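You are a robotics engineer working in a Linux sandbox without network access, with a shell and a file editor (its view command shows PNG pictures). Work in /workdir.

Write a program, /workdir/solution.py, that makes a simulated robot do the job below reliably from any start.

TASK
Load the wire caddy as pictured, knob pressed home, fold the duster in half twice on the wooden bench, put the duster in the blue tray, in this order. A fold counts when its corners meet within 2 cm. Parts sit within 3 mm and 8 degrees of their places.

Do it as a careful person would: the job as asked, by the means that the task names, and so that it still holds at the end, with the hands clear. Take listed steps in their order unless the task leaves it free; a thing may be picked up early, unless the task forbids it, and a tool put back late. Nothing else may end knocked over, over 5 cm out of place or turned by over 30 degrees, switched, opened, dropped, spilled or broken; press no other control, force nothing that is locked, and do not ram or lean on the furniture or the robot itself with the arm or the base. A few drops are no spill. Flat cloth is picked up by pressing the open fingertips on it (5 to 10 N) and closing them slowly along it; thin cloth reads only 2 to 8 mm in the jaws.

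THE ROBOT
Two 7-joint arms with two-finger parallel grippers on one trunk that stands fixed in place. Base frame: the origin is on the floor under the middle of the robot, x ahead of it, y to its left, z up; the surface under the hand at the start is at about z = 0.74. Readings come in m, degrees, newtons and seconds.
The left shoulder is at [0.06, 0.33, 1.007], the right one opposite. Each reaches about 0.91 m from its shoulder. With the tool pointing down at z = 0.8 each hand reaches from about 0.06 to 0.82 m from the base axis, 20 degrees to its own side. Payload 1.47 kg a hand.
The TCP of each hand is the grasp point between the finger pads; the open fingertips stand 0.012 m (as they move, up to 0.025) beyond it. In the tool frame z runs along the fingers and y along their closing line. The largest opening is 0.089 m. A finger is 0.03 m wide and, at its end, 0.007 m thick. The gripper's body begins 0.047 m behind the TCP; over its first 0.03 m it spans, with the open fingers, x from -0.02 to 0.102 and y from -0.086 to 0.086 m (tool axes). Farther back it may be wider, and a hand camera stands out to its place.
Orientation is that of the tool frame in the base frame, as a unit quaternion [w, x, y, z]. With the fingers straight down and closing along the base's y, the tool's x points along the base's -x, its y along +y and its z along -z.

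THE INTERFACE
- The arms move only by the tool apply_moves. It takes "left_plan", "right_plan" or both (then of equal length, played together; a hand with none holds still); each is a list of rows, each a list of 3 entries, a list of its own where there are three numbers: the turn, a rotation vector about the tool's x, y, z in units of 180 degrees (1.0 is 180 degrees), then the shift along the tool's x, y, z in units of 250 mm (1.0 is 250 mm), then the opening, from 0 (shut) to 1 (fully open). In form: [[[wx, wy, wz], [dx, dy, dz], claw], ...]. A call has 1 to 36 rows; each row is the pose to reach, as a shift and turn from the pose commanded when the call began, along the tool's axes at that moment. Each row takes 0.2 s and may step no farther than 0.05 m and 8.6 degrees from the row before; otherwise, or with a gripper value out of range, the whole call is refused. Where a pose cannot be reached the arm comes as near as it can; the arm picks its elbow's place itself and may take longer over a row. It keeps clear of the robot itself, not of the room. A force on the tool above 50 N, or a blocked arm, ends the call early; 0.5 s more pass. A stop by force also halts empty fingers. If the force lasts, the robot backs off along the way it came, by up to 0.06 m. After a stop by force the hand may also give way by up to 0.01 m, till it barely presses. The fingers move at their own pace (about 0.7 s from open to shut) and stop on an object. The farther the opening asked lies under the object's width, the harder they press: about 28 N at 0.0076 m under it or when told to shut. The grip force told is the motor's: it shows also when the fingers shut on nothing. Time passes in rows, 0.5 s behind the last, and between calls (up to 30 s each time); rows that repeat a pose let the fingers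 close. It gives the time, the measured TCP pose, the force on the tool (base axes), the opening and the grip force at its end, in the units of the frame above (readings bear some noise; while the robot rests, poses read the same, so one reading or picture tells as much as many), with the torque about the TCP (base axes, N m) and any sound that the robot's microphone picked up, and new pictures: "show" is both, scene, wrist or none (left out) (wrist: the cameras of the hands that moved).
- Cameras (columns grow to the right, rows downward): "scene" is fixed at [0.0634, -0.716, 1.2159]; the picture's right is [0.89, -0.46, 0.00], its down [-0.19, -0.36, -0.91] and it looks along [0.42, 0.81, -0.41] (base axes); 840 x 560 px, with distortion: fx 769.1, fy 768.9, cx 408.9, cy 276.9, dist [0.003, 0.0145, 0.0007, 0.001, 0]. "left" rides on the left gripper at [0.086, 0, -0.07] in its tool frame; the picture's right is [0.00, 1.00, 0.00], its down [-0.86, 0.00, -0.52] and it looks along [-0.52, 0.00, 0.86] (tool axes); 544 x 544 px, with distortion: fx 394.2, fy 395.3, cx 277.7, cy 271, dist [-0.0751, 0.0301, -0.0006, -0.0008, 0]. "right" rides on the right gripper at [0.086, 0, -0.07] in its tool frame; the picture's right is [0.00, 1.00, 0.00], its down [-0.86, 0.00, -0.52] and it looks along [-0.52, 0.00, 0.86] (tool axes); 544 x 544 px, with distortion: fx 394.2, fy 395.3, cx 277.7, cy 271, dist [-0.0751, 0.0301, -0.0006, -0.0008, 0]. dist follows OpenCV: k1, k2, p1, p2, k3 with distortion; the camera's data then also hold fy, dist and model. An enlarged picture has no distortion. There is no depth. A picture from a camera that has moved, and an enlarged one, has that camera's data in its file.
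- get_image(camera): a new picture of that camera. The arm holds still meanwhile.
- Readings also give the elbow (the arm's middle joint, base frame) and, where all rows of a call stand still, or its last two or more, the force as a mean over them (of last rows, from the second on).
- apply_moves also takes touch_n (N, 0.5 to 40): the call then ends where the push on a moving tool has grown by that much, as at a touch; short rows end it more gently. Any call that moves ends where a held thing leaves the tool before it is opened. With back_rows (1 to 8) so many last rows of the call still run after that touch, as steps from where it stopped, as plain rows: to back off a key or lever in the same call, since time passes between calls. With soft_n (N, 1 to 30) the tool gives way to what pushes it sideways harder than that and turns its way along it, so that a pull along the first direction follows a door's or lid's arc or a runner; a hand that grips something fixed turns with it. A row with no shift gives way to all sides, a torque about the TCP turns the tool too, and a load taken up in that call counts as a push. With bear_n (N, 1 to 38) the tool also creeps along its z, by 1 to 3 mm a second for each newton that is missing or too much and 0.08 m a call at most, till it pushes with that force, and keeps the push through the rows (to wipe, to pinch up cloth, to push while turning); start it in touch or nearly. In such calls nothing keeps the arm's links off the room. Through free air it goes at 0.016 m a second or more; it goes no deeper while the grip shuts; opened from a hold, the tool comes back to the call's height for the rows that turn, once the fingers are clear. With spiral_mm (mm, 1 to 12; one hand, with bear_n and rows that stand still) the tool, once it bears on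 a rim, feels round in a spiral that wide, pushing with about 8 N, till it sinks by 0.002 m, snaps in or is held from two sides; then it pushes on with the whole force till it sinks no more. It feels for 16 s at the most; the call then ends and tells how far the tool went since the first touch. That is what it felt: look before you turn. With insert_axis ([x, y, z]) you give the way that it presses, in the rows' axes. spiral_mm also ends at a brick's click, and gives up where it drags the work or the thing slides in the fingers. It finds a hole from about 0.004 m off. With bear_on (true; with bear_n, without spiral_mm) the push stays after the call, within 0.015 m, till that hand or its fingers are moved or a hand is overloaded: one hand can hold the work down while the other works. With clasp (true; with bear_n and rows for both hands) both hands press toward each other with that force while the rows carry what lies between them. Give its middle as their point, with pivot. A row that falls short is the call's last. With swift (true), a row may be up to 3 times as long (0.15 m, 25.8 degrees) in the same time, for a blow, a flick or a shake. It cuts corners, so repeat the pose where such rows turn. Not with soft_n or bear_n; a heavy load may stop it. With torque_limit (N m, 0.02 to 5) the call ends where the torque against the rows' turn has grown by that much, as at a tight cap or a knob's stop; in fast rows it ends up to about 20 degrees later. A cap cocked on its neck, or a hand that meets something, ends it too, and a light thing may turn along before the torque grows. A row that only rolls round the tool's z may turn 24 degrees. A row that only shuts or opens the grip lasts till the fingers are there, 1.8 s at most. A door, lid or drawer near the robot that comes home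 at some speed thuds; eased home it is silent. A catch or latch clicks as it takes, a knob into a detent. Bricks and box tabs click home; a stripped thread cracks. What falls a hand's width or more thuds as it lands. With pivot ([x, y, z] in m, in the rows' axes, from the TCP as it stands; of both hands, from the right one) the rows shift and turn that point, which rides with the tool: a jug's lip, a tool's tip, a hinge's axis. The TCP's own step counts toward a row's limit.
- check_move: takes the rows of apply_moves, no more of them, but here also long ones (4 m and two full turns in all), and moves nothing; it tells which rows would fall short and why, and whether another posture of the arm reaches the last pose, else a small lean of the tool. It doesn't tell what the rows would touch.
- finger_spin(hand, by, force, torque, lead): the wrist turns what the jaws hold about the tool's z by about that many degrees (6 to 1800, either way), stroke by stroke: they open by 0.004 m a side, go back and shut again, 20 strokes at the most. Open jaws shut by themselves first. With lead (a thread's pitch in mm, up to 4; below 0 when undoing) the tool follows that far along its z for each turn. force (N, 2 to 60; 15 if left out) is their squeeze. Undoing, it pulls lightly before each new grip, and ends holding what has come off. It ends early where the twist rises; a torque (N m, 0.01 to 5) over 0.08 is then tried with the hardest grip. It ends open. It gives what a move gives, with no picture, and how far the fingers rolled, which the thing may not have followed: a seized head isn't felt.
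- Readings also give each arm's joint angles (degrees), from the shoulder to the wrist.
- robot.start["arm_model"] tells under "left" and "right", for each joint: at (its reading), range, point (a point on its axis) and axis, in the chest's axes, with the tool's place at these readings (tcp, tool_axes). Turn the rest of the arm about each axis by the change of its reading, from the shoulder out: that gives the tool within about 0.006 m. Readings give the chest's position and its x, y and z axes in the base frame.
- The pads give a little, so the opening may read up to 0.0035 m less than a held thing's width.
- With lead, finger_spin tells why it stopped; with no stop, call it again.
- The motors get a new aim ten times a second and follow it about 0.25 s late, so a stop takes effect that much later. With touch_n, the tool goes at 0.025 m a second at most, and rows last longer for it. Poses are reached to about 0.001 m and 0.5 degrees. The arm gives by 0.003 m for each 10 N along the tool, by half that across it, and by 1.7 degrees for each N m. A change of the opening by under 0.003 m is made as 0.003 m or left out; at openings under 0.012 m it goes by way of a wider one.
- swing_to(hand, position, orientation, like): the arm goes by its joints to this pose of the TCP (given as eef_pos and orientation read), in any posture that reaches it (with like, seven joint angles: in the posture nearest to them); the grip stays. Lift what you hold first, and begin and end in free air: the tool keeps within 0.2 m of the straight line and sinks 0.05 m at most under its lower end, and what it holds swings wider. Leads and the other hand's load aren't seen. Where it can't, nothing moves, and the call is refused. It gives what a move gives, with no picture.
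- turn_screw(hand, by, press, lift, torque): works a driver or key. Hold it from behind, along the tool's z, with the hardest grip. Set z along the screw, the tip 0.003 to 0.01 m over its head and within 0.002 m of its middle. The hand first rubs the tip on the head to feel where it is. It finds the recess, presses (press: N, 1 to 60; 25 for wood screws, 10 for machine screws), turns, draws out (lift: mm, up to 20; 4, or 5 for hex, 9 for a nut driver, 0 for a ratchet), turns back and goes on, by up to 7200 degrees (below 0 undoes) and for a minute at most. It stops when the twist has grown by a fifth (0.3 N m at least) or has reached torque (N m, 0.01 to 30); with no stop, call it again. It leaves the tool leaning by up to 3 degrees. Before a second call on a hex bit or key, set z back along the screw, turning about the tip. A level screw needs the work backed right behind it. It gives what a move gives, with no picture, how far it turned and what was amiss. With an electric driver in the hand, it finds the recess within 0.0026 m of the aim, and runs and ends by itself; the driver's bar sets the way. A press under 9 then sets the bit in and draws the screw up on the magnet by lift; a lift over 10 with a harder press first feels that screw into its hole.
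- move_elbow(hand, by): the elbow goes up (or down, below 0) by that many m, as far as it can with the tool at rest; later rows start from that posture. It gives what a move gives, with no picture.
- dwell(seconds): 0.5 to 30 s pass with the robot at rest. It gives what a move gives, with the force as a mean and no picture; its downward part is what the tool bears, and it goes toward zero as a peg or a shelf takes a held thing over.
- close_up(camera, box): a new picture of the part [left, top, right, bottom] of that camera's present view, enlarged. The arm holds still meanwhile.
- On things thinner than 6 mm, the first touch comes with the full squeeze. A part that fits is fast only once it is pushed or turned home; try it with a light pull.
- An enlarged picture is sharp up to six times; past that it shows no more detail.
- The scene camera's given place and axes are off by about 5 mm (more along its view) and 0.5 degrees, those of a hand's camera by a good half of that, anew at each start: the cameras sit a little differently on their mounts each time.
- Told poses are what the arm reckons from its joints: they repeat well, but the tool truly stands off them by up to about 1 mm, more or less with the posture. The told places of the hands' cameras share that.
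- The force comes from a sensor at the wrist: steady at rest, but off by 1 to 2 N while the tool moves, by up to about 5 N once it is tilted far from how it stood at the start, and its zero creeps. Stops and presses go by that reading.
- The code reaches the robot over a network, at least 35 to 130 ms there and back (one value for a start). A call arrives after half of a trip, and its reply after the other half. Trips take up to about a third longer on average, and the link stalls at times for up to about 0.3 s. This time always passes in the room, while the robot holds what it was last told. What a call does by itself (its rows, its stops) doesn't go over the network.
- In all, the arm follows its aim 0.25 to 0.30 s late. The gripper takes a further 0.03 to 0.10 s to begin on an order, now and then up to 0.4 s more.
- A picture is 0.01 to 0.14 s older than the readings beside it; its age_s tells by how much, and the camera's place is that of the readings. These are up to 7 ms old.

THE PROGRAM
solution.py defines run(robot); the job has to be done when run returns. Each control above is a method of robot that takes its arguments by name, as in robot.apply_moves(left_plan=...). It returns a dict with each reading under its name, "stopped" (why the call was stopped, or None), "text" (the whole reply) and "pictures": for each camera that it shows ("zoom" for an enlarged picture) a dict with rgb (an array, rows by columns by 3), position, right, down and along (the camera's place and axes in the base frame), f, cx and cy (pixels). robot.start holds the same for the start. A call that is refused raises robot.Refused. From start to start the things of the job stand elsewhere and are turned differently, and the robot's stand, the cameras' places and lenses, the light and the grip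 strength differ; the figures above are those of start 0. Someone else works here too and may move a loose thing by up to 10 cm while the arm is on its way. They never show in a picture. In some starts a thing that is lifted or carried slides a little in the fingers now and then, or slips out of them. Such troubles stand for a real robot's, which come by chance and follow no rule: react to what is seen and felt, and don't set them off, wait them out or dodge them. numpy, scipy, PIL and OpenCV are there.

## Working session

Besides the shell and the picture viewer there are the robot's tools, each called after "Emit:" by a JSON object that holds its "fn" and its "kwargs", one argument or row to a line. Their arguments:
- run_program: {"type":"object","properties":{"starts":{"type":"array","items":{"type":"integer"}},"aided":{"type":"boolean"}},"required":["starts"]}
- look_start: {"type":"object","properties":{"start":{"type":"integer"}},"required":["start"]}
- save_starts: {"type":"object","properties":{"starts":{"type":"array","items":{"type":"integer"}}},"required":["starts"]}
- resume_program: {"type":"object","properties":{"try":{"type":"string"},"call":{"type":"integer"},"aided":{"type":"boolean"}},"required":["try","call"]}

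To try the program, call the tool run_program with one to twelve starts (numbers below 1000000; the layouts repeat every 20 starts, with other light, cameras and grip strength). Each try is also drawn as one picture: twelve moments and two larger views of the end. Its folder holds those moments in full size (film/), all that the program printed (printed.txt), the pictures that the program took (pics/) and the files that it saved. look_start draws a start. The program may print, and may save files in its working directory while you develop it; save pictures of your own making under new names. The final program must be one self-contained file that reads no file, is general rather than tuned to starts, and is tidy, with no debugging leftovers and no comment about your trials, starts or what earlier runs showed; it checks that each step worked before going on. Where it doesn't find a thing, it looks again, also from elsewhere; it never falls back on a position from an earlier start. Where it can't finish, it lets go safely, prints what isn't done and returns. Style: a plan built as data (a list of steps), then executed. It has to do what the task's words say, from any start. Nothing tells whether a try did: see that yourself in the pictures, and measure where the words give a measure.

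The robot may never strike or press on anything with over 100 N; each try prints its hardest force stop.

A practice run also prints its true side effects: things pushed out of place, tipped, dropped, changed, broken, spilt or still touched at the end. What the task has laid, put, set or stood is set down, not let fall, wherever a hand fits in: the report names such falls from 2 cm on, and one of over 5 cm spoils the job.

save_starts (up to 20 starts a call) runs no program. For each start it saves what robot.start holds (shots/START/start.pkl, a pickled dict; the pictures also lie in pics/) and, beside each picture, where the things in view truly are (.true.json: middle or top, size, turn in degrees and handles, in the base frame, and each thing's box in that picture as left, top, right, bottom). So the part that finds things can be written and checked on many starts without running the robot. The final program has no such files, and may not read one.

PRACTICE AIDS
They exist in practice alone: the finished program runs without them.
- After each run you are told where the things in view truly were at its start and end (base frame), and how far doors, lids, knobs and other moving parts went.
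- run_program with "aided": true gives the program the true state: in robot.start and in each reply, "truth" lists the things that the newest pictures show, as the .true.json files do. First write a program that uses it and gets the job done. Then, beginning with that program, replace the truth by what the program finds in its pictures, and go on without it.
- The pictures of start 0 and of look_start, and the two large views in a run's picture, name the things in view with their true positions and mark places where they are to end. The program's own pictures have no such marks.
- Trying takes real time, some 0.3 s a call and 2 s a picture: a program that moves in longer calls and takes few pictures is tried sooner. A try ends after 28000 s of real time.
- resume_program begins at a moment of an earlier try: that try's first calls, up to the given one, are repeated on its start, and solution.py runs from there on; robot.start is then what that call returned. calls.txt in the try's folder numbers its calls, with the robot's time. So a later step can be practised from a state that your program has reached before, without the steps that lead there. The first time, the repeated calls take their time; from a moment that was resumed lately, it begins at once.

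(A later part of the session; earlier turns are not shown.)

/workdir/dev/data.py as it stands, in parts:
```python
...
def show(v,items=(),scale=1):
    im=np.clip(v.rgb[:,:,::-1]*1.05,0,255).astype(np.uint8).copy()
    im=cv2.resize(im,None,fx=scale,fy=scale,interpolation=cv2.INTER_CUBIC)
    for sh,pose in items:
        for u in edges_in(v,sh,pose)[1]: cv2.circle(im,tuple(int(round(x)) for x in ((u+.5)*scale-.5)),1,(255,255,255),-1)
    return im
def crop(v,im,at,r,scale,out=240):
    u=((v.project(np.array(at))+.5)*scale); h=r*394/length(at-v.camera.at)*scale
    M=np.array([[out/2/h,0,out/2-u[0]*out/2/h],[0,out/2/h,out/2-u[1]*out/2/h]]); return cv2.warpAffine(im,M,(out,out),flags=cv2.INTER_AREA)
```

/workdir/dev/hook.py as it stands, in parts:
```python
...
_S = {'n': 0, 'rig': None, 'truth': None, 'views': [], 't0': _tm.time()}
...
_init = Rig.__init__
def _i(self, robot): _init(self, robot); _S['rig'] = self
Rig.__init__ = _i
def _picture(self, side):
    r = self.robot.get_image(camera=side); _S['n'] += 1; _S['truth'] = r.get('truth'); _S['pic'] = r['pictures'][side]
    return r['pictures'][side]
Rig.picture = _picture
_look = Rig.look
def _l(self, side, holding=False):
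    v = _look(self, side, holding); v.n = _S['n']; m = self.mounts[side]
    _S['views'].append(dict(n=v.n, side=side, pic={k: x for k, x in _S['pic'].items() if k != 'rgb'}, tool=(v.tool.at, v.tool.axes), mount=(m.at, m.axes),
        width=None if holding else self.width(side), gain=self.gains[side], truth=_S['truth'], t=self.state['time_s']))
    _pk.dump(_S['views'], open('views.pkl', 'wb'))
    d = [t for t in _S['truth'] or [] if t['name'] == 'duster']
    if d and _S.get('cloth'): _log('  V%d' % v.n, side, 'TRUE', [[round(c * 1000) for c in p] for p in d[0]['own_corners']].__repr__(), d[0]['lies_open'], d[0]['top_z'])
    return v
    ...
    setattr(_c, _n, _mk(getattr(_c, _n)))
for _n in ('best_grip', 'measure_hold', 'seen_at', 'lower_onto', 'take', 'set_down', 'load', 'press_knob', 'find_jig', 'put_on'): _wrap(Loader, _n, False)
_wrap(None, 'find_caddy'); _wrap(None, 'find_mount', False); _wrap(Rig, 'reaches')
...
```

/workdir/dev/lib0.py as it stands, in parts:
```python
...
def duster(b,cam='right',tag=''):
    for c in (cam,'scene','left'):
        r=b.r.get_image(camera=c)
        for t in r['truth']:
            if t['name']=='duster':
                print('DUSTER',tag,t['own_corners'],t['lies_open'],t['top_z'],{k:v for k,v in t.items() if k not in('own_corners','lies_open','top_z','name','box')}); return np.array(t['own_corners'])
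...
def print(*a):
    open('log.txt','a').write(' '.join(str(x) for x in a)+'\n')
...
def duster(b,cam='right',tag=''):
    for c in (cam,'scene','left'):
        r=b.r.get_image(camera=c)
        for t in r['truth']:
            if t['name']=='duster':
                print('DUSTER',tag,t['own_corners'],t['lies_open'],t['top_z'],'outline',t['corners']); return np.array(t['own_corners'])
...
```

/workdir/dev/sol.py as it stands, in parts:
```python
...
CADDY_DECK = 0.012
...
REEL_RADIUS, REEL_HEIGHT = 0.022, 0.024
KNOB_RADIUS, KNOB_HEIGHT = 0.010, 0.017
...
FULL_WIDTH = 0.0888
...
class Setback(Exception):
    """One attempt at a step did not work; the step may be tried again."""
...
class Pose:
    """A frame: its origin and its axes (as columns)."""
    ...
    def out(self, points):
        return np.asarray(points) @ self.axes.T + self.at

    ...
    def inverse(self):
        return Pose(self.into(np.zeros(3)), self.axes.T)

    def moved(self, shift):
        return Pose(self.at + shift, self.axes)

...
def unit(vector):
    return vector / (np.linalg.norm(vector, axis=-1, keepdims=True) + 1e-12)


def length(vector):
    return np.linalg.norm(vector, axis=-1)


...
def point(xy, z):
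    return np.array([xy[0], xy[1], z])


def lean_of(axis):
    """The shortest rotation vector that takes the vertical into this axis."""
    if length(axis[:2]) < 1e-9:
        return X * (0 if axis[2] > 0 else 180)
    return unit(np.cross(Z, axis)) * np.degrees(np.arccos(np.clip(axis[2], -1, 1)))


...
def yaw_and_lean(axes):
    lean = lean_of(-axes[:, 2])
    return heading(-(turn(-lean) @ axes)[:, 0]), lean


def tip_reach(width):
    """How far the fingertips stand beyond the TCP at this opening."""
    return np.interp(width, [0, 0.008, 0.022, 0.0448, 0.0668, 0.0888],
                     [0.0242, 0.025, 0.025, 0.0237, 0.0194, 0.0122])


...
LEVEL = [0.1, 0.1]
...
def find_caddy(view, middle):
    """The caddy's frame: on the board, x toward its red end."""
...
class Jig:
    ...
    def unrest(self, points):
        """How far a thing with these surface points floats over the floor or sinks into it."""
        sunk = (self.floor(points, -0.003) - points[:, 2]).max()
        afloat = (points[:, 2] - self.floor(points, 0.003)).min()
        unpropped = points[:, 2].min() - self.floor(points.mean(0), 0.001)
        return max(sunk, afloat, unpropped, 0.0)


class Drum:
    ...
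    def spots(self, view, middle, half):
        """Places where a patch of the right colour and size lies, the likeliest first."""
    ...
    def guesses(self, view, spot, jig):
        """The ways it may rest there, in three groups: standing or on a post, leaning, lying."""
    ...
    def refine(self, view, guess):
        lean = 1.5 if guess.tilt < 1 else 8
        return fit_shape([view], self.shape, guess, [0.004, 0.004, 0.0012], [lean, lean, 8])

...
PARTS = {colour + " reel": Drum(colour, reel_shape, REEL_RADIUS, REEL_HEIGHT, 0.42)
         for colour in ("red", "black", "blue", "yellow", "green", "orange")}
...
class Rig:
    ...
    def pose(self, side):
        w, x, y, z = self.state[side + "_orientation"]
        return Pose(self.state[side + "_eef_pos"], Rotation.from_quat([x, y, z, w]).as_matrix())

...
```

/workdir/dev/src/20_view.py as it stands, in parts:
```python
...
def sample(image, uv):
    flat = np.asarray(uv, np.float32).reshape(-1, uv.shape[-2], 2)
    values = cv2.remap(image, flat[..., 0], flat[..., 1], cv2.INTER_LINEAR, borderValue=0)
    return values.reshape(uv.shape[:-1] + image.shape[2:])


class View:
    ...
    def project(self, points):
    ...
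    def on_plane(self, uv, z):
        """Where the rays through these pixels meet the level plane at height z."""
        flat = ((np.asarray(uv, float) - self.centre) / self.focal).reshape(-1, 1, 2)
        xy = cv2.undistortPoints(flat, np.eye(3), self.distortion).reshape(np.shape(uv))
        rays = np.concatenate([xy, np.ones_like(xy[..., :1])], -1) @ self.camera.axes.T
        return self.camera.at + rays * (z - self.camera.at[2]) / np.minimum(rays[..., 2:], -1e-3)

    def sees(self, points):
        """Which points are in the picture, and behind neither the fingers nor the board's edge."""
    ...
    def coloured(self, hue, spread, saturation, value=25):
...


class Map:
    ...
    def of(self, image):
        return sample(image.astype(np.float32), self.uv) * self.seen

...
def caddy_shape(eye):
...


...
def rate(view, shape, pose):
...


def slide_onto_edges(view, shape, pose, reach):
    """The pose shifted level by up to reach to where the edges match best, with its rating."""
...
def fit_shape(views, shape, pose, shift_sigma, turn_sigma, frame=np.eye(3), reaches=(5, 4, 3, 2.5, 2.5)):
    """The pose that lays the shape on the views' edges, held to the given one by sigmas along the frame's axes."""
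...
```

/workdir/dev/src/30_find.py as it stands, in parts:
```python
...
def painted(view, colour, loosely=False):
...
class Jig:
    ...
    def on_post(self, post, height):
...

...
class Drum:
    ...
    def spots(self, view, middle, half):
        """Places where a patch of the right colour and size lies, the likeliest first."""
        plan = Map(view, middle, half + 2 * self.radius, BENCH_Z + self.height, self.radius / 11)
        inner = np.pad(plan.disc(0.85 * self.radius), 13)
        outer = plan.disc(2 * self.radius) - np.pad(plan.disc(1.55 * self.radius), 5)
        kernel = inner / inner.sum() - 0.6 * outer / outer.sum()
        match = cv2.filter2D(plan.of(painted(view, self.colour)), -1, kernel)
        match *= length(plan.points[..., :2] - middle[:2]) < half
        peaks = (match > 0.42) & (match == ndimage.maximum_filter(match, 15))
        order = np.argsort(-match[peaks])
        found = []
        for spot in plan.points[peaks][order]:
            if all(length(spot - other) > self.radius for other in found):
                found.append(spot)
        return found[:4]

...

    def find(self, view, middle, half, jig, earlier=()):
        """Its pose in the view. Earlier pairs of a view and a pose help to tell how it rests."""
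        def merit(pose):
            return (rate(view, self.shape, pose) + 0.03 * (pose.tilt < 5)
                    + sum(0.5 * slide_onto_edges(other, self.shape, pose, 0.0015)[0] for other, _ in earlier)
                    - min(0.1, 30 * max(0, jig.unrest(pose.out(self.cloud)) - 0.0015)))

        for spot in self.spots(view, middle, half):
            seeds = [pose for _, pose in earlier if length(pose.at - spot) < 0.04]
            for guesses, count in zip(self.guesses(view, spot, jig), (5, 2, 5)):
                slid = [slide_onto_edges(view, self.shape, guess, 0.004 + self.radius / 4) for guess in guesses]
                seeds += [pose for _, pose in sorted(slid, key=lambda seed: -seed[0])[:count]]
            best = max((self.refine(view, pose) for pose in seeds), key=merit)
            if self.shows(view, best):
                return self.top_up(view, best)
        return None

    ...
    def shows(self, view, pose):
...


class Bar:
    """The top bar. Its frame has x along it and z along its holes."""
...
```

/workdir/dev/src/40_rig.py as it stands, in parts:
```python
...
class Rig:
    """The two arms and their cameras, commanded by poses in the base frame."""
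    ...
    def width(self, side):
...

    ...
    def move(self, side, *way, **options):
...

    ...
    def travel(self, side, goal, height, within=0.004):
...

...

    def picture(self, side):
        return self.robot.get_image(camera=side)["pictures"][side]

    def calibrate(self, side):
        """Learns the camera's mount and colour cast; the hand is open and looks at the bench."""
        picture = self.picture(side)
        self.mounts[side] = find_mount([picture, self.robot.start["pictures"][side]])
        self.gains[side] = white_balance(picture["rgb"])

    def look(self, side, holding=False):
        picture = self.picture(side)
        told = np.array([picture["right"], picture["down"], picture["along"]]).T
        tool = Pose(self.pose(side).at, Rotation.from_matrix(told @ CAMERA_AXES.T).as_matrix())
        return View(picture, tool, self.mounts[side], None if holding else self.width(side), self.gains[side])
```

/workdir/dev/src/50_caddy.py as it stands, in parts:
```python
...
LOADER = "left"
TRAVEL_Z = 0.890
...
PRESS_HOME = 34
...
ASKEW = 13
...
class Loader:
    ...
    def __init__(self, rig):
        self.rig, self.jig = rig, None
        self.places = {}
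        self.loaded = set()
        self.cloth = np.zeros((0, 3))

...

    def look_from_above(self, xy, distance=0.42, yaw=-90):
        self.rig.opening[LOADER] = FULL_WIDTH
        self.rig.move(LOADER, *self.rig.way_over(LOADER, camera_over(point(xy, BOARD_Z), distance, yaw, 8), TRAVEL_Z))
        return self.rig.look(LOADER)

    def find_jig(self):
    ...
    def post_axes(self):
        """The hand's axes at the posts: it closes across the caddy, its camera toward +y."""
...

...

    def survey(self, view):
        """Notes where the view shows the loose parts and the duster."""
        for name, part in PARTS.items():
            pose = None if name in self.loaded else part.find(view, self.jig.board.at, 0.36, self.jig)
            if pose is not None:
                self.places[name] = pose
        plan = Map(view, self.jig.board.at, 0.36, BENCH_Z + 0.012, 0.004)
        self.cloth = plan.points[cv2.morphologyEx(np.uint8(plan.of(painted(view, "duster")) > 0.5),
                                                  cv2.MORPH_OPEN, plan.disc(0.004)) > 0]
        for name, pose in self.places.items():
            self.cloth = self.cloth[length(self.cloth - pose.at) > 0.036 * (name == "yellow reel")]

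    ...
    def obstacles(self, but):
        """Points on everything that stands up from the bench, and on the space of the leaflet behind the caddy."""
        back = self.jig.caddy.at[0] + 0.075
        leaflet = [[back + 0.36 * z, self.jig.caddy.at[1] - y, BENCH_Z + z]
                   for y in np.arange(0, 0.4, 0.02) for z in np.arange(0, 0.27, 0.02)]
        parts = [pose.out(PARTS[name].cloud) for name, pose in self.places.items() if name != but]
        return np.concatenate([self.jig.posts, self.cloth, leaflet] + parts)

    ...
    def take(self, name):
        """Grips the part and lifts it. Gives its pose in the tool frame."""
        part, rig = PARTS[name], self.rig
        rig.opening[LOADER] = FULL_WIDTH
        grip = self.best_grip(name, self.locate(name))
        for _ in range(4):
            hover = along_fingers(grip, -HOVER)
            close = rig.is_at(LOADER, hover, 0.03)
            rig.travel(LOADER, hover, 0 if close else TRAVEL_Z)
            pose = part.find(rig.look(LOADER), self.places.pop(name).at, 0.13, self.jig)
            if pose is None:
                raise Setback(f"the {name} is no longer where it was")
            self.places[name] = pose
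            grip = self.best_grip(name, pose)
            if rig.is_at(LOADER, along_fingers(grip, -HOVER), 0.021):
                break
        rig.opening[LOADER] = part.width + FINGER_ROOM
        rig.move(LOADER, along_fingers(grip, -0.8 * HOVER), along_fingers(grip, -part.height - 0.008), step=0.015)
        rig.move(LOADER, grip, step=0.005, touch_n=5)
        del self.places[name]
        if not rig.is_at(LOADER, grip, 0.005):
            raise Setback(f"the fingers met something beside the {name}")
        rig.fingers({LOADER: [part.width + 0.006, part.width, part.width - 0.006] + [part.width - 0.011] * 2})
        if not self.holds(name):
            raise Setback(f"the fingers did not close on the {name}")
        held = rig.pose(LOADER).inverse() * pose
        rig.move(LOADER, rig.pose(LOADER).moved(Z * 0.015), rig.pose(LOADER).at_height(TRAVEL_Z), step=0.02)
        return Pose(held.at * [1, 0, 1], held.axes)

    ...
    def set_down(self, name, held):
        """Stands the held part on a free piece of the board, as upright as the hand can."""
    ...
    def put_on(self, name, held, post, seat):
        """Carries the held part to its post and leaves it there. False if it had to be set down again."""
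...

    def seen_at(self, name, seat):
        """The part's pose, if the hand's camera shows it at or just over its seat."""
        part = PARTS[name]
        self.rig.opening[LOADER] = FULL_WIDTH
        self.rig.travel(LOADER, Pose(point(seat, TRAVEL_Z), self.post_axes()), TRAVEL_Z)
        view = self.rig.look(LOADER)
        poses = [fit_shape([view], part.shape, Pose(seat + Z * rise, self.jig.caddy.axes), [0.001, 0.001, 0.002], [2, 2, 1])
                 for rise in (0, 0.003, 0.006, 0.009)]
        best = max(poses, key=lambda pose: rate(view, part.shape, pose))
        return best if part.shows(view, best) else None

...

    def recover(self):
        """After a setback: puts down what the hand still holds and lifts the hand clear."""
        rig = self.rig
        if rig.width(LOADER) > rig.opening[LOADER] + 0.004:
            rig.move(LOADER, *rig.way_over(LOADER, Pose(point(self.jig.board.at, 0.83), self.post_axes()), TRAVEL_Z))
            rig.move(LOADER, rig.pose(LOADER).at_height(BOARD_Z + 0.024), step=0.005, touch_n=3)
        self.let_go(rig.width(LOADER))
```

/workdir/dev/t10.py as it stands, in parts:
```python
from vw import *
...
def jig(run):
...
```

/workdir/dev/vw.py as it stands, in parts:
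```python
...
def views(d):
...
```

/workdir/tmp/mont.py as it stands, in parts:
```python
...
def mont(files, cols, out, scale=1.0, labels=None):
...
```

View /workdir/tmp/a.png

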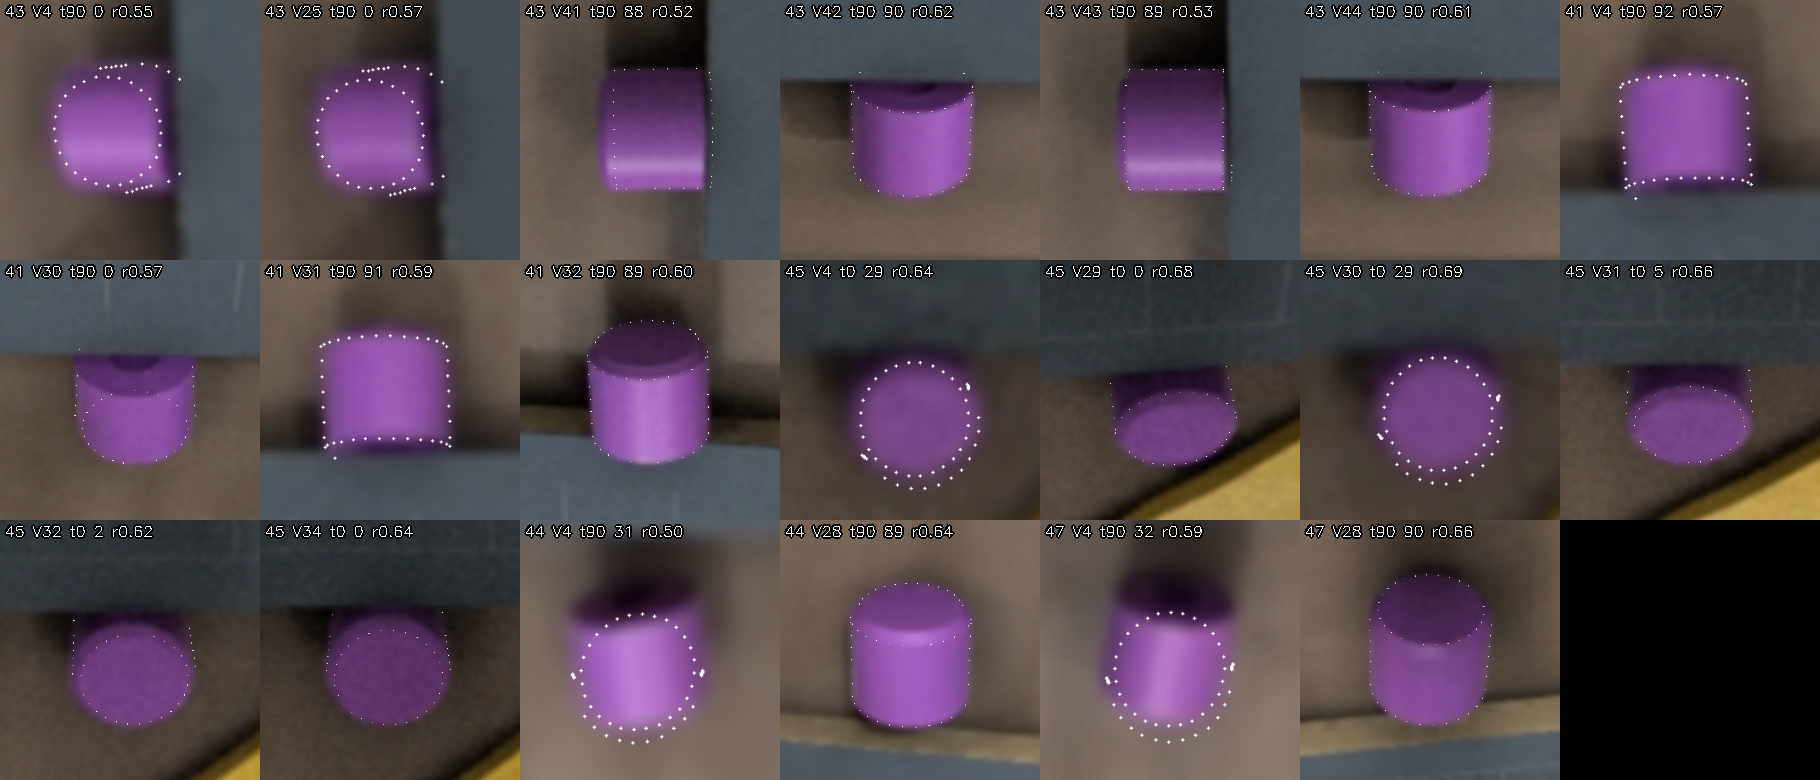

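```bash
cd /workdir/dev && python3 - <<'E'
p='src/30_find.py'; s=open(p).read()
s=s.replace('''    def find(self, view, middle, half, jig, earlier=()):
        """Its pose in the view. Earlier pairs of a view and a pose help to tell how it rests."""
        def merit(pose):
            return (rate(view, self.shape, pose) + 0.03 * (pose.tilt < 5)
''','''    def spill(self, view, pose):
        """How much of its colour shows just outside the silhouette that it would have in this pose."""
        hull = cv2.convexHull(np.float32(view.project(pose.out(self.cloud))))[:, 0]
        halo = hull + 3 * unit(hull - view.project(pose.at))
        return sample(np.float32(painted(view, self.colour)), halo).mean() if self.colour != "black" else 0.0

    def find(self, view, middle, half, jig, earlier=()):
        """Its pose in the view. Earlier pairs of a view and a pose help to tell how it rests."""
        def merit(pose):
            return (rate(view, self.shape, pose) - 0.5 * self.spill(view, pose) - 0.04 * (5 < pose.tilt < 80)
''')
open(p,'w').write(s)
E
time python3 t11.py '014*' '012*'
```

```text
014_start41 black reel 9  [ 17. -28.   1.] t28/23 | [0. 1. 1.] t23/23
014_start41 knob 33  None | None
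014_start43 knob 4 far [-1.  0. -1.] t0/90 | [-1.  0. -1.] t0/90
014_start43 red reel 6  [2. 6. 1.] t0/0 | [2. 6. 1.] t0/0
014_start43 knob 20 far [-1. -0. -2.] t0/90 | [-1. -0. -2.] t0/90
014_start43 knob 25 far [-1. -0. -1.] t0/90 | [-1. -0. -1.] t0/90
014_start43 knob 46  None | None
014_start43 knob 47  None | None
014_start43 knob 48  None | None
014_start44 knob 4 far [-1. -3.  2.] t31/90 | [-1. -3.  2.] t31/90
014_start44 knob 29  None | None
014_start45 blue reel 12  [ 0. -3.  9.] t88/25 | [ 0.  0. -0.] t25/25
014_start45 knob 31  [-0.  5.  4.] t5/0 | [-0.  1.  1.] t1/0
014_start46 knob 7 far [-0.  1.  0.] t1/0 | [  3.  -4. -11.] t0/0
014_start46 blue reel 14  [ 0. -2. 11.] t87/26 | [0. 2. 1.] t26/26
014_start46 blue reel 16  [-0. -0. 13.] t85/26 | [0. 2. 1.] t26/26
014_start46 blue reel 17  None | None
014_start46 blue reel 18  None | None
014_start47 knob 4 far [-0. -0. -2.] t0/90 | [-0. -0. -2.] t0/90
014_start47 knob 29  None | None
217
real	2m14.841s
user	3m59.520s
sys	0m2.155s
```

```bash
cd /workdir/dev && grep -E "find blue V1[2-6]" /workdir/runs/014_start4[56]/log.txt | cut -c15-; grep -E "find red V[4-8] " /workdir/runs/014_start43/log.txt; grep -E "find purple V" /workdir/runs/014_start46/log.txt;  grep -E "find black V" /workdir/runs/014_start41/log.txt
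cat > t13.py <<'E'
from t10 import *
ims=[];labs=[]
for run,name,ns in (('014_start43','red reel',(6,)),('014_start41','black reel',(9,)),('014_start45','blue reel',(12,)),('014_start46','blue reel',(14,16)),('014_start46','knob',(4,7))):
    V=views(run); J=jig(run); part=PARTS[name]; r0=part.find(V[4],J.board.at,0.36,J)
    for n in ns:
        v=V[n]; v.board=J.board; r=part.find(v,r0.at,0.13,J); c=r.at
        ims.append(crop(v,show(v,[(part.shape,r)] if r else [],4),c,0.05,4,400)); labs.append(f'{run[-2:]} V{n} '+('' if r is None else '%d r%.2f sp%.2f'%(r.tilt,rate(v,part.shape,r),part.spill(v,r))))
mont(ims,4,'/workdir/tmp/a.png',1,labs)
E
python3 t13.py
```

```text
014_start45/log.txt:  68.3 find blue V12 (404.1 437.3 769.3 h-0.6 l-88.0,0.9) err [ 0.1 -2.7  9.3] tilt 25 r0.55
014_start45/log.txt:  94.9 find blue V13 (489.8 353.4 763.4 h-0.0 l-0.5,-0.1) err [-0.2  0.4  0.4] tilt 0 r0.88
014_start45/log.txt:  97.3 find blue V14 (489.7 353.7 763.8 h-0.0 l-0.4,-0.0) err [-0.3  0.7  0.8] tilt 0 r0.87
014_start46/log.txt:  79.1 find blue V14 (342.0 586.0 770.6 h-0.9 l87.0,-1.4) err [ 0.  -2.  10.6] tilt 26 r0.56
014_start46/log.txt:  86.2 find blue V15 (342.3 587.7 761.0 h-0.0 l-26.0,-0.1) err [ 0.3 -0.3  1. ] tilt 26 r0.71
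014_start46/log.txt:  93.8 find blue V16 (341.8 587.6 772.9 h-1.0 l-85.8,1.4) err [-0.2 -0.4 12.9] tilt 26 r0.51
   8.9 find red V4 (462.3 492.7 763.0 h0.0 l1.0,1.6) err [-0.7  0.7  0. ] tilt 0 r0.88
  17.4 find red V6 (457.5 471.7 764.0 h-0.1 l-0.2,0.4) err [2.5 5.7 1. ] tilt 0 r0.90
  19.0 find red V7 (447.6 438.9 763.8 h-0.1 l-0.2,0.2) err [ 0.6 -0.1  0.8] tilt 0 r0.90
  21.3 find red V8 (447.9 438.8 764.3 h-0.1 l-0.3,0.2) err [ 0.9 -0.2  1.3] tilt 0 r0.90
   8.8 find purple V4 (521.9 316.8 759.3 h-0.3 l-0.9,-0.6) err [-0.1  0.8  0.3] tilt 0 r0.62
  25.6 find purple V7 (522.0 316.6 759.3 h-0.3 l-1.1,-0.7) err [-0.   0.6  0.3] tilt 0 r0.62
 226.9 find purple V33 (521.9 314.9 761.6 h2.3 l5.1,0.6) err [-0.1 -1.1  2.6] tilt 0 r0.72
 233.5 find purple V34 (521.8 316.7 760.2 h-2.7 l0.0,-0.4) err [-0.2  0.7  1.2] tilt 0 r0.65
 239.5 find purple V35 (522.1 315.8 760.4 h-4.3 l4.7,2.1) err [ 0.1 -0.2  1.4] tilt 0 r0.73
 245.6 find purple V36 (521.9 316.8 760.0 h-2.1 l0.2,-0.1) err [-0.1  0.8  1. ] tilt 0 r0.66
   9.6 find black V4 (448.6 490.5 759.8 h-3.0 l-20.8,0.4) err [-0.4 -0.5  0.8] tilt 23 r0.62
  43.6 find black V9 (449.0 488.0 769.6 h-0.1 l-86.8,0.2) err [ 0.  -3.  10.6] tilt 23 r0.42
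  70.1 find black V10 (390.3 408.8 763.6 h-0.0 l-0.4,-0.2) err [ 0.3 -0.2  0.6] tilt 0 r0.89
  71.8 find black V11 (390.0 408.7 763.5 h-0.0 l-0.6,-0.1) err [ 0.  -0.3  0.5] tilt 0 r0.83
```

View /workdir/tmp/a.png

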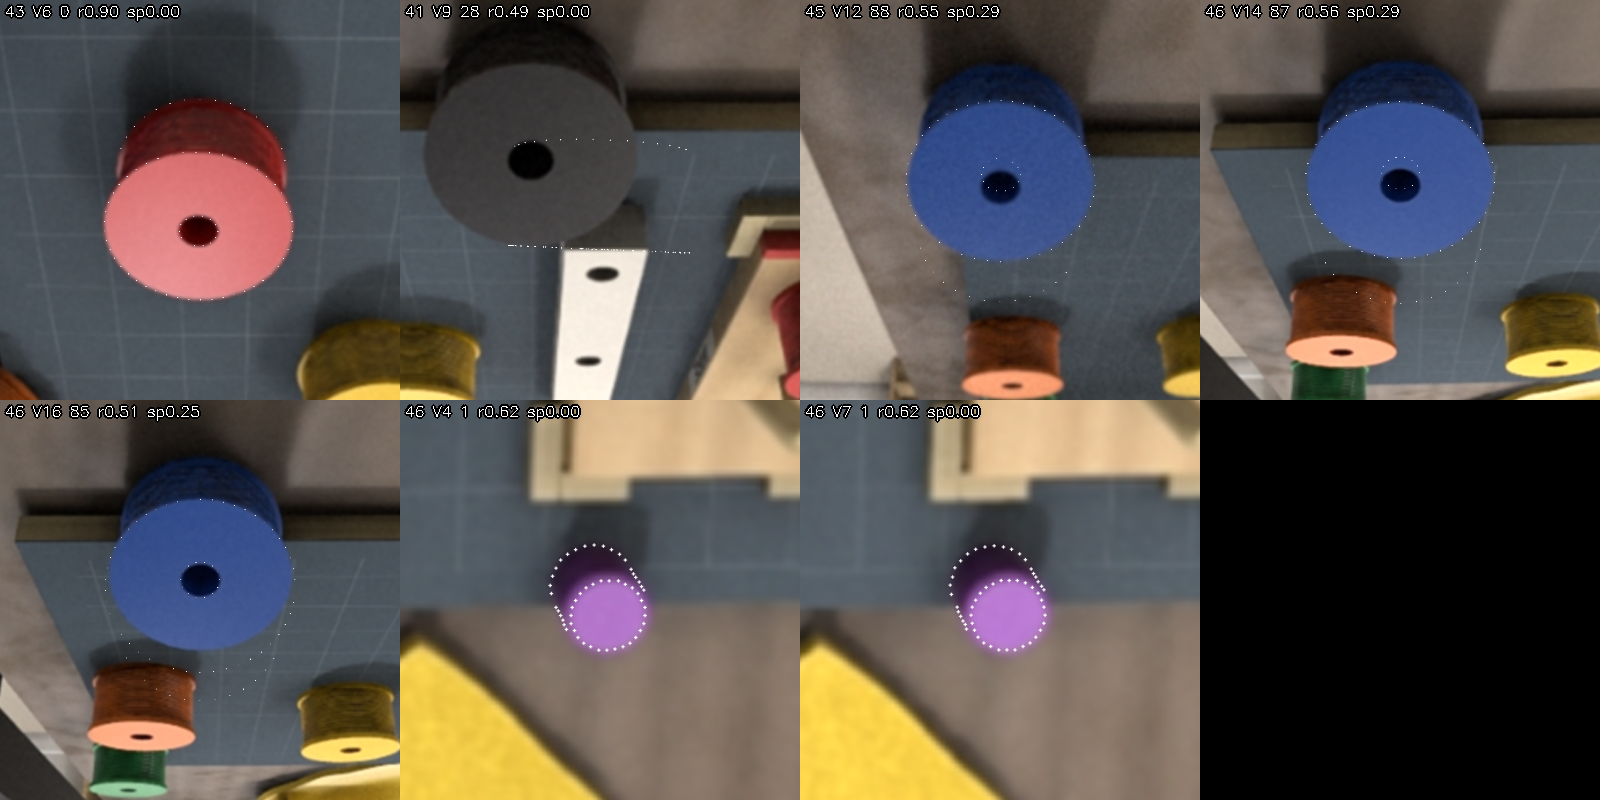

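```bash
cd /workdir/dev && python3 - <<'E'
p='src/30_find.py'; s=open(p).read()
s=s.replace('''        match = cv2.filter2D(plan.of(painted(view, self.colour)), -1, kernel)
        match *= length(plan.points[..., :2] - middle[:2]) < half
''','''        patch = plan.of(painted(view, self.colour))
        match = cv2.filter2D(patch, -1, kernel) * (length(plan.points[..., :2] - middle[:2]) < half)
''')
s=s.replace('''        for spot in plan.points[peaks][order]:
            if all(''','''        coloured = plan.points[patch > 0.5]
        for spot in plan.points[peaks][order]:
            for _ in range(3):
                spot = coloured[length(coloured - spot) < 1.5 * self.radius].mean(0)
            if all(''')
s=s.replace("(5, 2, 5)","(5, 3, 4)").replace("0.04 * (5 < pose.tilt < 80)","0.03 * (5 < pose.tilt < 80)")
open(p,'w').write(s)
E
time python3 t11.py '014*' '012*'
```

```text
014_start41 knob 33  None | None
014_start43 knob 4 far [-1.  0. -1.] t0/90 | [-1.  0. -1.] t0/90
014_start43 red reel 6  [2. 6. 1.] t0/0 | [2. 6. 1.] t0/0
014_start43 knob 20 far [-1. -0. -1.] t0/90 | [-1. -0. -1.] t0/90
014_start43 knob 25 far [-1. -0. -1.] t0/90 | [-1. -0. -1.] t0/90
014_start43 knob 46  None | None
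014_start43 knob 47  None | None
014_start43 knob 48  None | None
014_start44 knob 4 far [-2. -4.  2.] t32/90 | [-2. -4.  2.] t32/90
014_start44 knob 29  None | None
014_start45 knob 4 far [ 1. -4.  4.] t29/0 | [ 1. -4.  4.] t29/0
014_start45 knob 30 far [ 1. -3.  4.] t29/0 | [1. 0. 1.] t0/0
014_start46 knob 7 far [-0.  1.  0.] t1/0 | [  3.  -4. -11.] t0/0
014_start46 blue reel 14  [-0. -1. 13.] t82/26 | [0. 2. 1.] t26/26
014_start46 blue reel 16  [-0. -0. 13.] t85/26 | [0. 2. 1.] t26/26
014_start46 blue reel 17  None | None
014_start46 blue reel 18  None | None
014_start47 knob 4 far [-0. -0. -2.] t0/90 | [-0. -0. -2.] t0/90
014_start47 knob 29  None | None
217
real	2m22.076s
user	4m7.739s
sys	0m2.695s
```

```bash
cd /workdir/dev && cat > t14.py <<'E'
from t10 import *
run='014_start46'; V=views(run); J=jig(run); part=PARTS['blue reel']; r0=part.find(V[4],J.board.at,0.36,J); print(r0.at,lean_of(r0.axes[:,2]))
v=V[14]; v.board=J.board
good=part.refine(v,r0); print('good',good.at,good.tilt,rate(v,part.shape,good),part.spill(v,good),J.unrest(good.out(part.cloud)))
for spot in part.spots(v,r0.at,0.13):
    print('spot',spot,v.project(spot),v.project(good.at))
    for g in part.guesses(v,spot,J):
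        for r,p in sorted([slide_onto_edges(v,part.shape,q,0.0095) for q in g],key=lambda s:-s[0])[:4]:
            f=part.refine(v,p); print('%.2f'%r,np.round(p.at*1000),np.round(lean_of(p.axes[:,2])),'->',np.round(f.at*1000),np.round(lean_of(f.axes[:,2])),'%.2f %.2f'%(rate(v,part.shape,f),part.spill(v,f)))
        print()
E
python3 t14.py
```

```text
[0.3417624  0.58955007 0.75971692] [-24.66179623   0.19914883   0.        ]
good [0.3421379  0.58979277 0.7609727 ] 26.357017597667888 0.8279914542033621 0.0 0.00047331410197837265
spot [0.34189613 0.57248624 0.764     ] [271.91095388 310.59716556] [271.8098893  283.29787876]
0.34 [341. 581. 763.] [0. 0. 0.] -> [340. 575. 760.] [ 1.  2. -0.] 0.30 0.43
0.26 [341. 558. 752.] [0. 0. 0.] -> [342. 557. 751.] [ 0.  1. -0.] 0.26 0.53

0.36 [338. 559. 760.] [24.  0. -0.] -> [335. 558. 760.] [23. -5.  0.] 0.40 0.41
0.32 [343. 581. 760.] [-17.  17.   0.] -> [343. 580. 758.] [-14.  16.   0.] 0.28 0.42
0.31 [341. 581. 760.] [-17. -17.   0.] -> [341. 579. 758.] [-17. -13.   0.] 0.34 0.40
0.27 [343. 582. 760.] [-24.   0.   0.] -> [342. 585. 759.] [-22.   4.   0.] 0.44 0.28

0.43 [342. 587. 773.] [90.  0. -0.] -> [342. 587. 773.] [97. -2.  0.] 0.49 0.25
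0.35 [338. 587. 773.] [-85.  31.   0.] -> [339. 585. 772.] [-87.  26.   0.] 0.39 0.35
0.34 [342. 568. 762.] [90.  0. -0.] -> [343. 570. 764.] [86.  3. -0.] 0.37 0.51
0.31 [343. 577. 762.] [-85.  31.   0.] -> [343. 574. 761.] [-91.  19.   0.] 0.32 0.43
```

```bash
cd /workdir/dev && cat > t14.py <<'E'
from t10 import *
V=views('014_start46'); v=V[14]
im=show(v); m=painted(v,'blue'); im2=im.copy(); im2[m]=(255,255,255)
mont([im,im2],2,'/workdir/tmp/a.png',1,['',''])
print(v.camera.at, v.hue[400,272],v.saturation[400,272],v.hue[300,272],v.saturation[300,272],v.hue[235,272],v.saturation[235,272],v.value[235,272])
E
python3 t14.py
```

```text
[0.34364002 0.72409526 0.84703498] 212.54373 0.12578103 232.27927 0.946776 222.32462 0.6654317 45.85147
```

View /workdir/tmp/a.png

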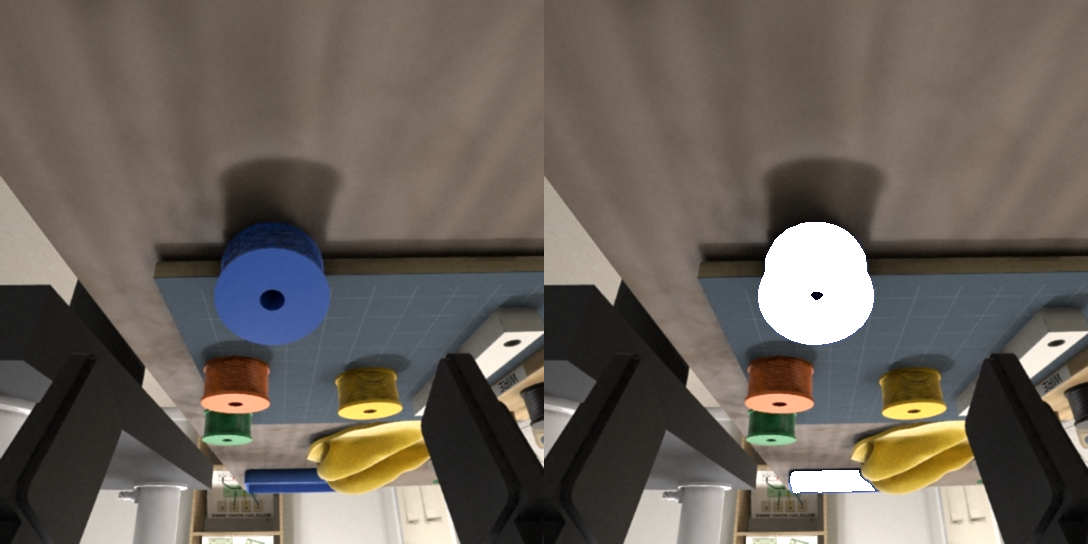

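```bash
cd /workdir/dev && python3 - <<'E'
p='src/30_find.py'; s=open(p).read()
s=s.replace('''        patch = plan.of(painted(view, self.colour))
        match = cv2.filter2D(patch, -1, kernel) * (length(plan.points[..., :2] - middle[:2]) < half)
''','''        mask = painted(view, self.colour)
        match = cv2.filter2D(plan.of(mask), -1, kernel) * (length(plan.points[..., :2] - middle[:2]) < half)
''')
s=s.replace('''        coloured = plan.points[patch > 0.5]
        for spot in plan.points[peaks][order]:
            for _ in range(3):
                spot = coloured[length(coloured - spot) < 1.5 * self.radius].mean(0)
''','''        pixels = np.argwhere(mask)[:, ::-1]
        for spot in plan.points[peaks][order][:8]:
            uv, reach = view.project(spot), 1.4 * self.radius * view.focal[0] / length(spot - view.camera.at)
            for _ in range(3):
                uv = np.vstack([pixels[length(pixels - uv) < reach], uv]).mean(0)
            spot = view.on_plane(uv, plan.z)
''')
open(p,'w').write(s)

p='src/40_rig.py'; s=open(p).read()
s=s.replace('''    def picture(self, side):
        return self.robot.get_image(camera=side)["pictures"][side]
''','''    def picture(self, side):
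        """A new picture; it is taken again while the camera's exposure still burns out the colours."""
        for _ in range(3):
            picture = self.robot.get_image(camera=side)["pictures"][side]
            if ((picture["rgb"].max(2) > 252) & (picture["rgb"].min(2) < 170)).mean() < 0.07:
                break
        return picture
''')
s=s.replace('''    def look(self, side, holding=False):''','''    def look(self, side, holding=False, board=None):''')
s=s.replace('''None if holding else self.width(side), self.gains[side])''','''None if holding else self.width(side), self.gains[side], board)''')
open(p,'w').write(s)

p='src/50_caddy.py'; s=open(p).read()
s=s.replace('''        self.places = {}
''','''        self.places, self.sightings = {}, {name: [] for name in PARTS}
''')
s=s.replace('''    def look_from_above(self, xy, distance=0.42, yaw=-90):
''','''    def look(self):
        return self.rig.look(LOADER, board=self.jig and self.jig.board)

    def look_from_above(self, xy, distance=0.42, yaw=-90):
''')
s=s.replace('''TRAVEL_Z))
        return self.rig.look(LOADER)
''','''TRAVEL_Z))
        return self.look()
''')
s=s.replace('''    def survey(self, view):
        """Notes where the view shows the loose parts and the duster."""
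        for name, part in PARTS.items():
            pose = None if name in self.loaded else part.find(view, self.jig.board.at, 0.36, self.jig)
            if pose is not None:
                self.places[name] = pose
''','''    def note(self, name, view, middle, half):
        """Looks for the part round a point, and notes its pose if the view shows it."""
        pose = PARTS[name].find(view, middle, half, self.jig, self.sightings[name][-2:])
        if pose is not None:
            self.places[name] = pose
            self.sightings[name].append((view, pose))
        return pose

    def survey(self, view):
        """Notes where the view shows the loose parts and the duster."""
        for name in PARTS:
            if name not in self.loaded:
                self.note(name, view, self.jig.board.at, 0.36)
''')
s=s.replace('''            pose = part.find(rig.look(LOADER), self.places.pop(name).at, 0.13, self.jig)
            if pose is None:
                raise Setback(f"the {name} is no longer where it was")
            self.places[name] = pose
''','''            pose = self.note(name, self.look(), self.places.pop(name).at, 0.13)
            if pose is None:
                raise Setback(f"the {name} is no longer where it was")
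''')
s=s.replace('''        held = rig.pose(LOADER).inverse() * pose
''','''        held, self.sightings[name] = rig.pose(LOADER).inverse() * pose, []
''')
s=s.replace("np.concatenate([self.jig.posts, self.cloth, leaflet] + parts)","np.concatenate([self.jig.posts, self.jig.edge, self.cloth, leaflet] + parts)")
a=s.index('    def seen_at(self'); b=s.index('    def recover(self')
s=s[:a]+'''    def rise_over(self, name, seat):
        """How high over its seat the hand's camera shows the part, which has to be on its post."""
        part = PARTS[name]
        self.rig.opening[LOADER] = FULL_WIDTH
        self.rig.travel(LOADER, Pose(point(seat, TRAVEL_Z), self.post_axes()), TRAVEL_Z)
        view = self.look()
        poses = [fit_shape([view], part.shape, Pose(seat + Z * rise, self.jig.caddy.axes), [0.001, 0.001, 0.002], [2, 2, 1])
                 for rise in (0, 0.003, 0.006, 0.009)]
        best = max(poses, key=lambda pose: rate(view, part.shape, pose))
        if not part.shows(view, best) or length((best.at - seat)[:2]) > 0.0035:
            raise Setback(f"the {name} is not on its post")
        self.places[name] = best
        return best.at[2] - seat[2]

    def load(self, name, post, height):
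        """Puts the part on a post, its underside at a height over the caddy's deck."""
        seat = self.jig.on_post(post, CADDY_DECK + height + PARTS[name].height / 2)
        for _ in range(4):
            held = self.take(name)
            if held.tilt < 180 - ASKEW:
                self.set_down(name, held)
            elif self.put_on(name, held, post, seat):
                break
        if self.rise_over(name, seat) > (0.012 if name == "knob" else 0.0045):
            raise Setback(f"the {name} has not gone down to its seat")
        self.loaded.add(name)

    def press_knob(self):
        """Presses the knob down onto the bar with the shut fingers, till it is heard to snap or seen to be home."""
        rig = self.rig
        seat = self.jig.on_post(0, CADDY_DECK + 2 * REEL_HEIGHT + Bar.height + KNOB_HEIGHT / 2)
        home = Pose(seat + Z * (KNOB_HEIGHT / 2 + tip_reach(0)), self.post_axes())
        rig.opening[LOADER] = 0
        rig.travel(LOADER, home.moved(Z * 0.02), TRAVEL_Z + 0.01)
        for depth in (0.016, 0.020):
            rig.move(LOADER, home.moved(Z * -depth), step=0.003, touch_n=PRESS_HOME)
            rig.move(LOADER, home.moved(Z * (0.02 + depth)), step=0.02)
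            snapped = "snap" in rig.sounds or "click" in rig.sounds
            if snapped:
                break
        if self.rise_over("knob", seat) > (0.005 if snapped else 0.002):
            raise Setback("the knob is not home")

'''+s[b:]
open(p,'w').write(s)
p='hook.py'; s=open(p).read()
s=s.replace("'seen_at'","'rise_over'").replace("def _l(self, side, holding=False):\n    v = _look(self, side, holding)","def _l(self, side, holding=False, board=None):\n    v = _look(self, side, holding, board)")
a=s.index('def _picture'); b=s.index('_look = Rig.look')
s=s[:a]+'''class _Proxy:
    def __init__(self, robot): self._r = robot
    def __getattr__(self, k): return getattr(self._r, k)
    def get_image(self, camera):
        r = self._r.get_image(camera=camera); _S['n'] += 1; _S['truth'] = r.get('truth'); _S['pic'] = r['pictures'][camera]; return r
'''+s[b:]
s=s.replace("def _i(self, robot): _init(self, robot)","def _i(self, robot): _init(self, _Proxy(robot))")
open(p,'w').write(s)
E
time python3 t11.py '014*'
```

```text
014_start41 knob 33  None | None
014_start43 knob 4 far [-1.  0. -1.] t0/90 | [-1.  0. -1.] t0/90
014_start43 red reel 6  [2. 6. 1.] t0/0 | [2. 6. 1.] t0/0
014_start43 knob 20 far [-1. -0. -2.] t0/90 | [-1. -0. -2.] t0/90
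014_start43 knob 25 far [-1. -0. -1.] t0/90 | [-1. -0. -1.] t0/90
014_start43 knob 46  None | None
014_start43 knob 47  None | None
014_start43 knob 48  None | None
014_start44 knob 4 far [-1. -4.  2.] t32/90 | [-1. -4.  2.] t32/90
014_start44 knob 29  None | None
014_start45 knob 4 far [ 1. -4.  4.] t29/0 | [ 1. -4.  4.] t29/0
014_start45 knob 30 far [ 2. -3.  4.] t29/0 | [1. 0. 1.] t0/0
014_start45 knob 31  [-0.  5.  4.] t6/0 | [0. 2. 2.] t2/0
014_start46 knob 7 far [-0.  1.  0.] t1/0 | [  3.  -4. -11.] t0/0
014_start46 blue reel 17  None | None
014_start46 blue reel 18  None | None
014_start47 knob 4 far [-0. -0. -2.] t0/90 | [-0. -0. -2.] t0/90
014_start47 knob 29  None | None
193
real	2m22.803s
user	3m50.698s
sys	0m3.410s
```

```bash
cd /workdir/dev && cat > t14.py <<'E'
from t10 import *
import re
for run in ('014_start41','014_start43','014_start45','014_start46','014_start50'):
    V=views(run); J=jig(run); o=[]; far=[]
    for n in V.ns:
        v=V[n]
        if v.meta['side']!='left': continue
        if v.camera.at[2]>1.1 and v.sees(J.caddy.out(caddy_shape(Z)[:,0])).mean()>0.9 and abs(yaw_and_lean(v.tool.axes)[0]+90)<5:
            c=find_caddy(v,J.board.at); far.append('%d:%s'%(n,None if c is None else np.round((c.at-J.caddy.at)[:2]*1000)))
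        elif abs(v.tool.at[0]-J.caddy.at[0])<0.003 and v.meta['width']:
            c=fit_shape([v],caddy_shape,slide_onto_edges(v,caddy_shape,J.caddy,0.006)[1],[.004,.004,.0015],LEVEL+[1.5])
            o.append('%d:%.2f %s'%(n,rate(v,caddy_shape,c),np.round((c.at-J.caddy.at)[:2]*1000,1)))
    print(run,far); print('   ',o)
E
python3 t14.py
```

```text
014_start41 ['3:[-0. -0.]', '4:[ 1. -0.]', '31:None']
    ['5:0.84 [0.  0.1]', '8:0.77 [-0.3 -0.5]', '13:0.77 [-0.1  0. ]', '17:0.62 [-0.2 -4.1]', '20:0.62 [-0.  -0.4]', '23:0.62 [-0.2  0.2]', '26:0.48 [-0.3 -1.3]', '29:0.43 [0.  0.8]', '35:0.42 [0.1 0.8]', '36:0.41 [0.8 0.7]', '37:0.43 [ 0.9 -4.1]', '46:0.00 [0. 0.]']
014_start43 ['3:[-0.  1.]', '4:[-0.  0.]', '20:None', '25:None']
    ['5:0.81 [0. 0.]', '10:0.73 [-0.3 -0.5]', '13:0.76 [-0.2  0.2]', '16:0.66 [0.1 0.4]', '19:0.62 [-0.2 -0.1]', '22:0.62 [-0.3  2.6]', '24:0.61 [-0.1 -0.2]', '27:0.64 [0.  2.9]', '29:0.61 [0.2 0.2]', '32:0.57 [-0.1  1.8]', '37:0.49 [0.1 0.3]', '40:0.46 [-0.  -4.2]', '50:0.43 [ 1.2 -4.4]', '51:0.42 [ 2.1 -4.5]', '52:0.43 [ 2.2 -4.3]', '53:0.42 [ 2.4 -4.2]']
014_start45 ['3:[2. 0.]', '4:[ 1. -0.]', '30:None']
    ['5:0.80 [ 0.  -0.1]', '8:0.70 [ 0.6 -0.2]', '11:0.71 [0.5 0.2]', '16:0.66 [0.3 0.4]', '19:0.61 [ 0.4 -0.1]', '22:0.56 [0.1 1.6]', '25:0.47 [-0.2  2. ]', '28:0.46 [ 0.6 -4.5]', '36:0.44 [ 0.3 -4.5]', '37:0.42 [ 0.7 -4.2]']
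014_start46 ['3:[0. 0.]', '4:[0. 0.]', '7:[1. 0.]']
    ['5:0.84 [ 0. -0.]', '10:0.77 [-0.  -0.7]', '13:0.76 [-0.4  0.1]', '20:0.65 [-0.2 -0.1]', '23:0.64 [-0.1 -0.4]', '26:0.66 [ 0.1 -0.2]', '29:0.49 [-0.1 -0.2]', '32:0.45 [0.2 0.1]', '38:0.43 [0.1 0.7]', '39:0.43 [0.8 0.4]', '40:0.43 [ 1.  -3.8]', '41:0.44 [ 0.8 -4.3]', '50:0.00 [0. 0.]']
014_start50 ['3:[ 0. -1.]', '4:[ 1. -1.]', '17:None', '28:None']
    ['5:0.79 [-0.  0.]', '8:0.75 [ 0.1 -0.3]', '11:0.74 [ 0.3 -0.2]', '15:0.63 [ 0.5 -2.4]', '20:0.58 [ 0.3 -0.3]', '23:0.64 [ 0.5 -0.2]', '26:0.48 [ 0.6 -1.4]', '31:0.46 [ 0.5 -0.1]', '34:0.43 [ 0.2 -4.2]', '35:0.43 [ 0.7 -4.2]', '44:0.00 [0. 0.]']
```

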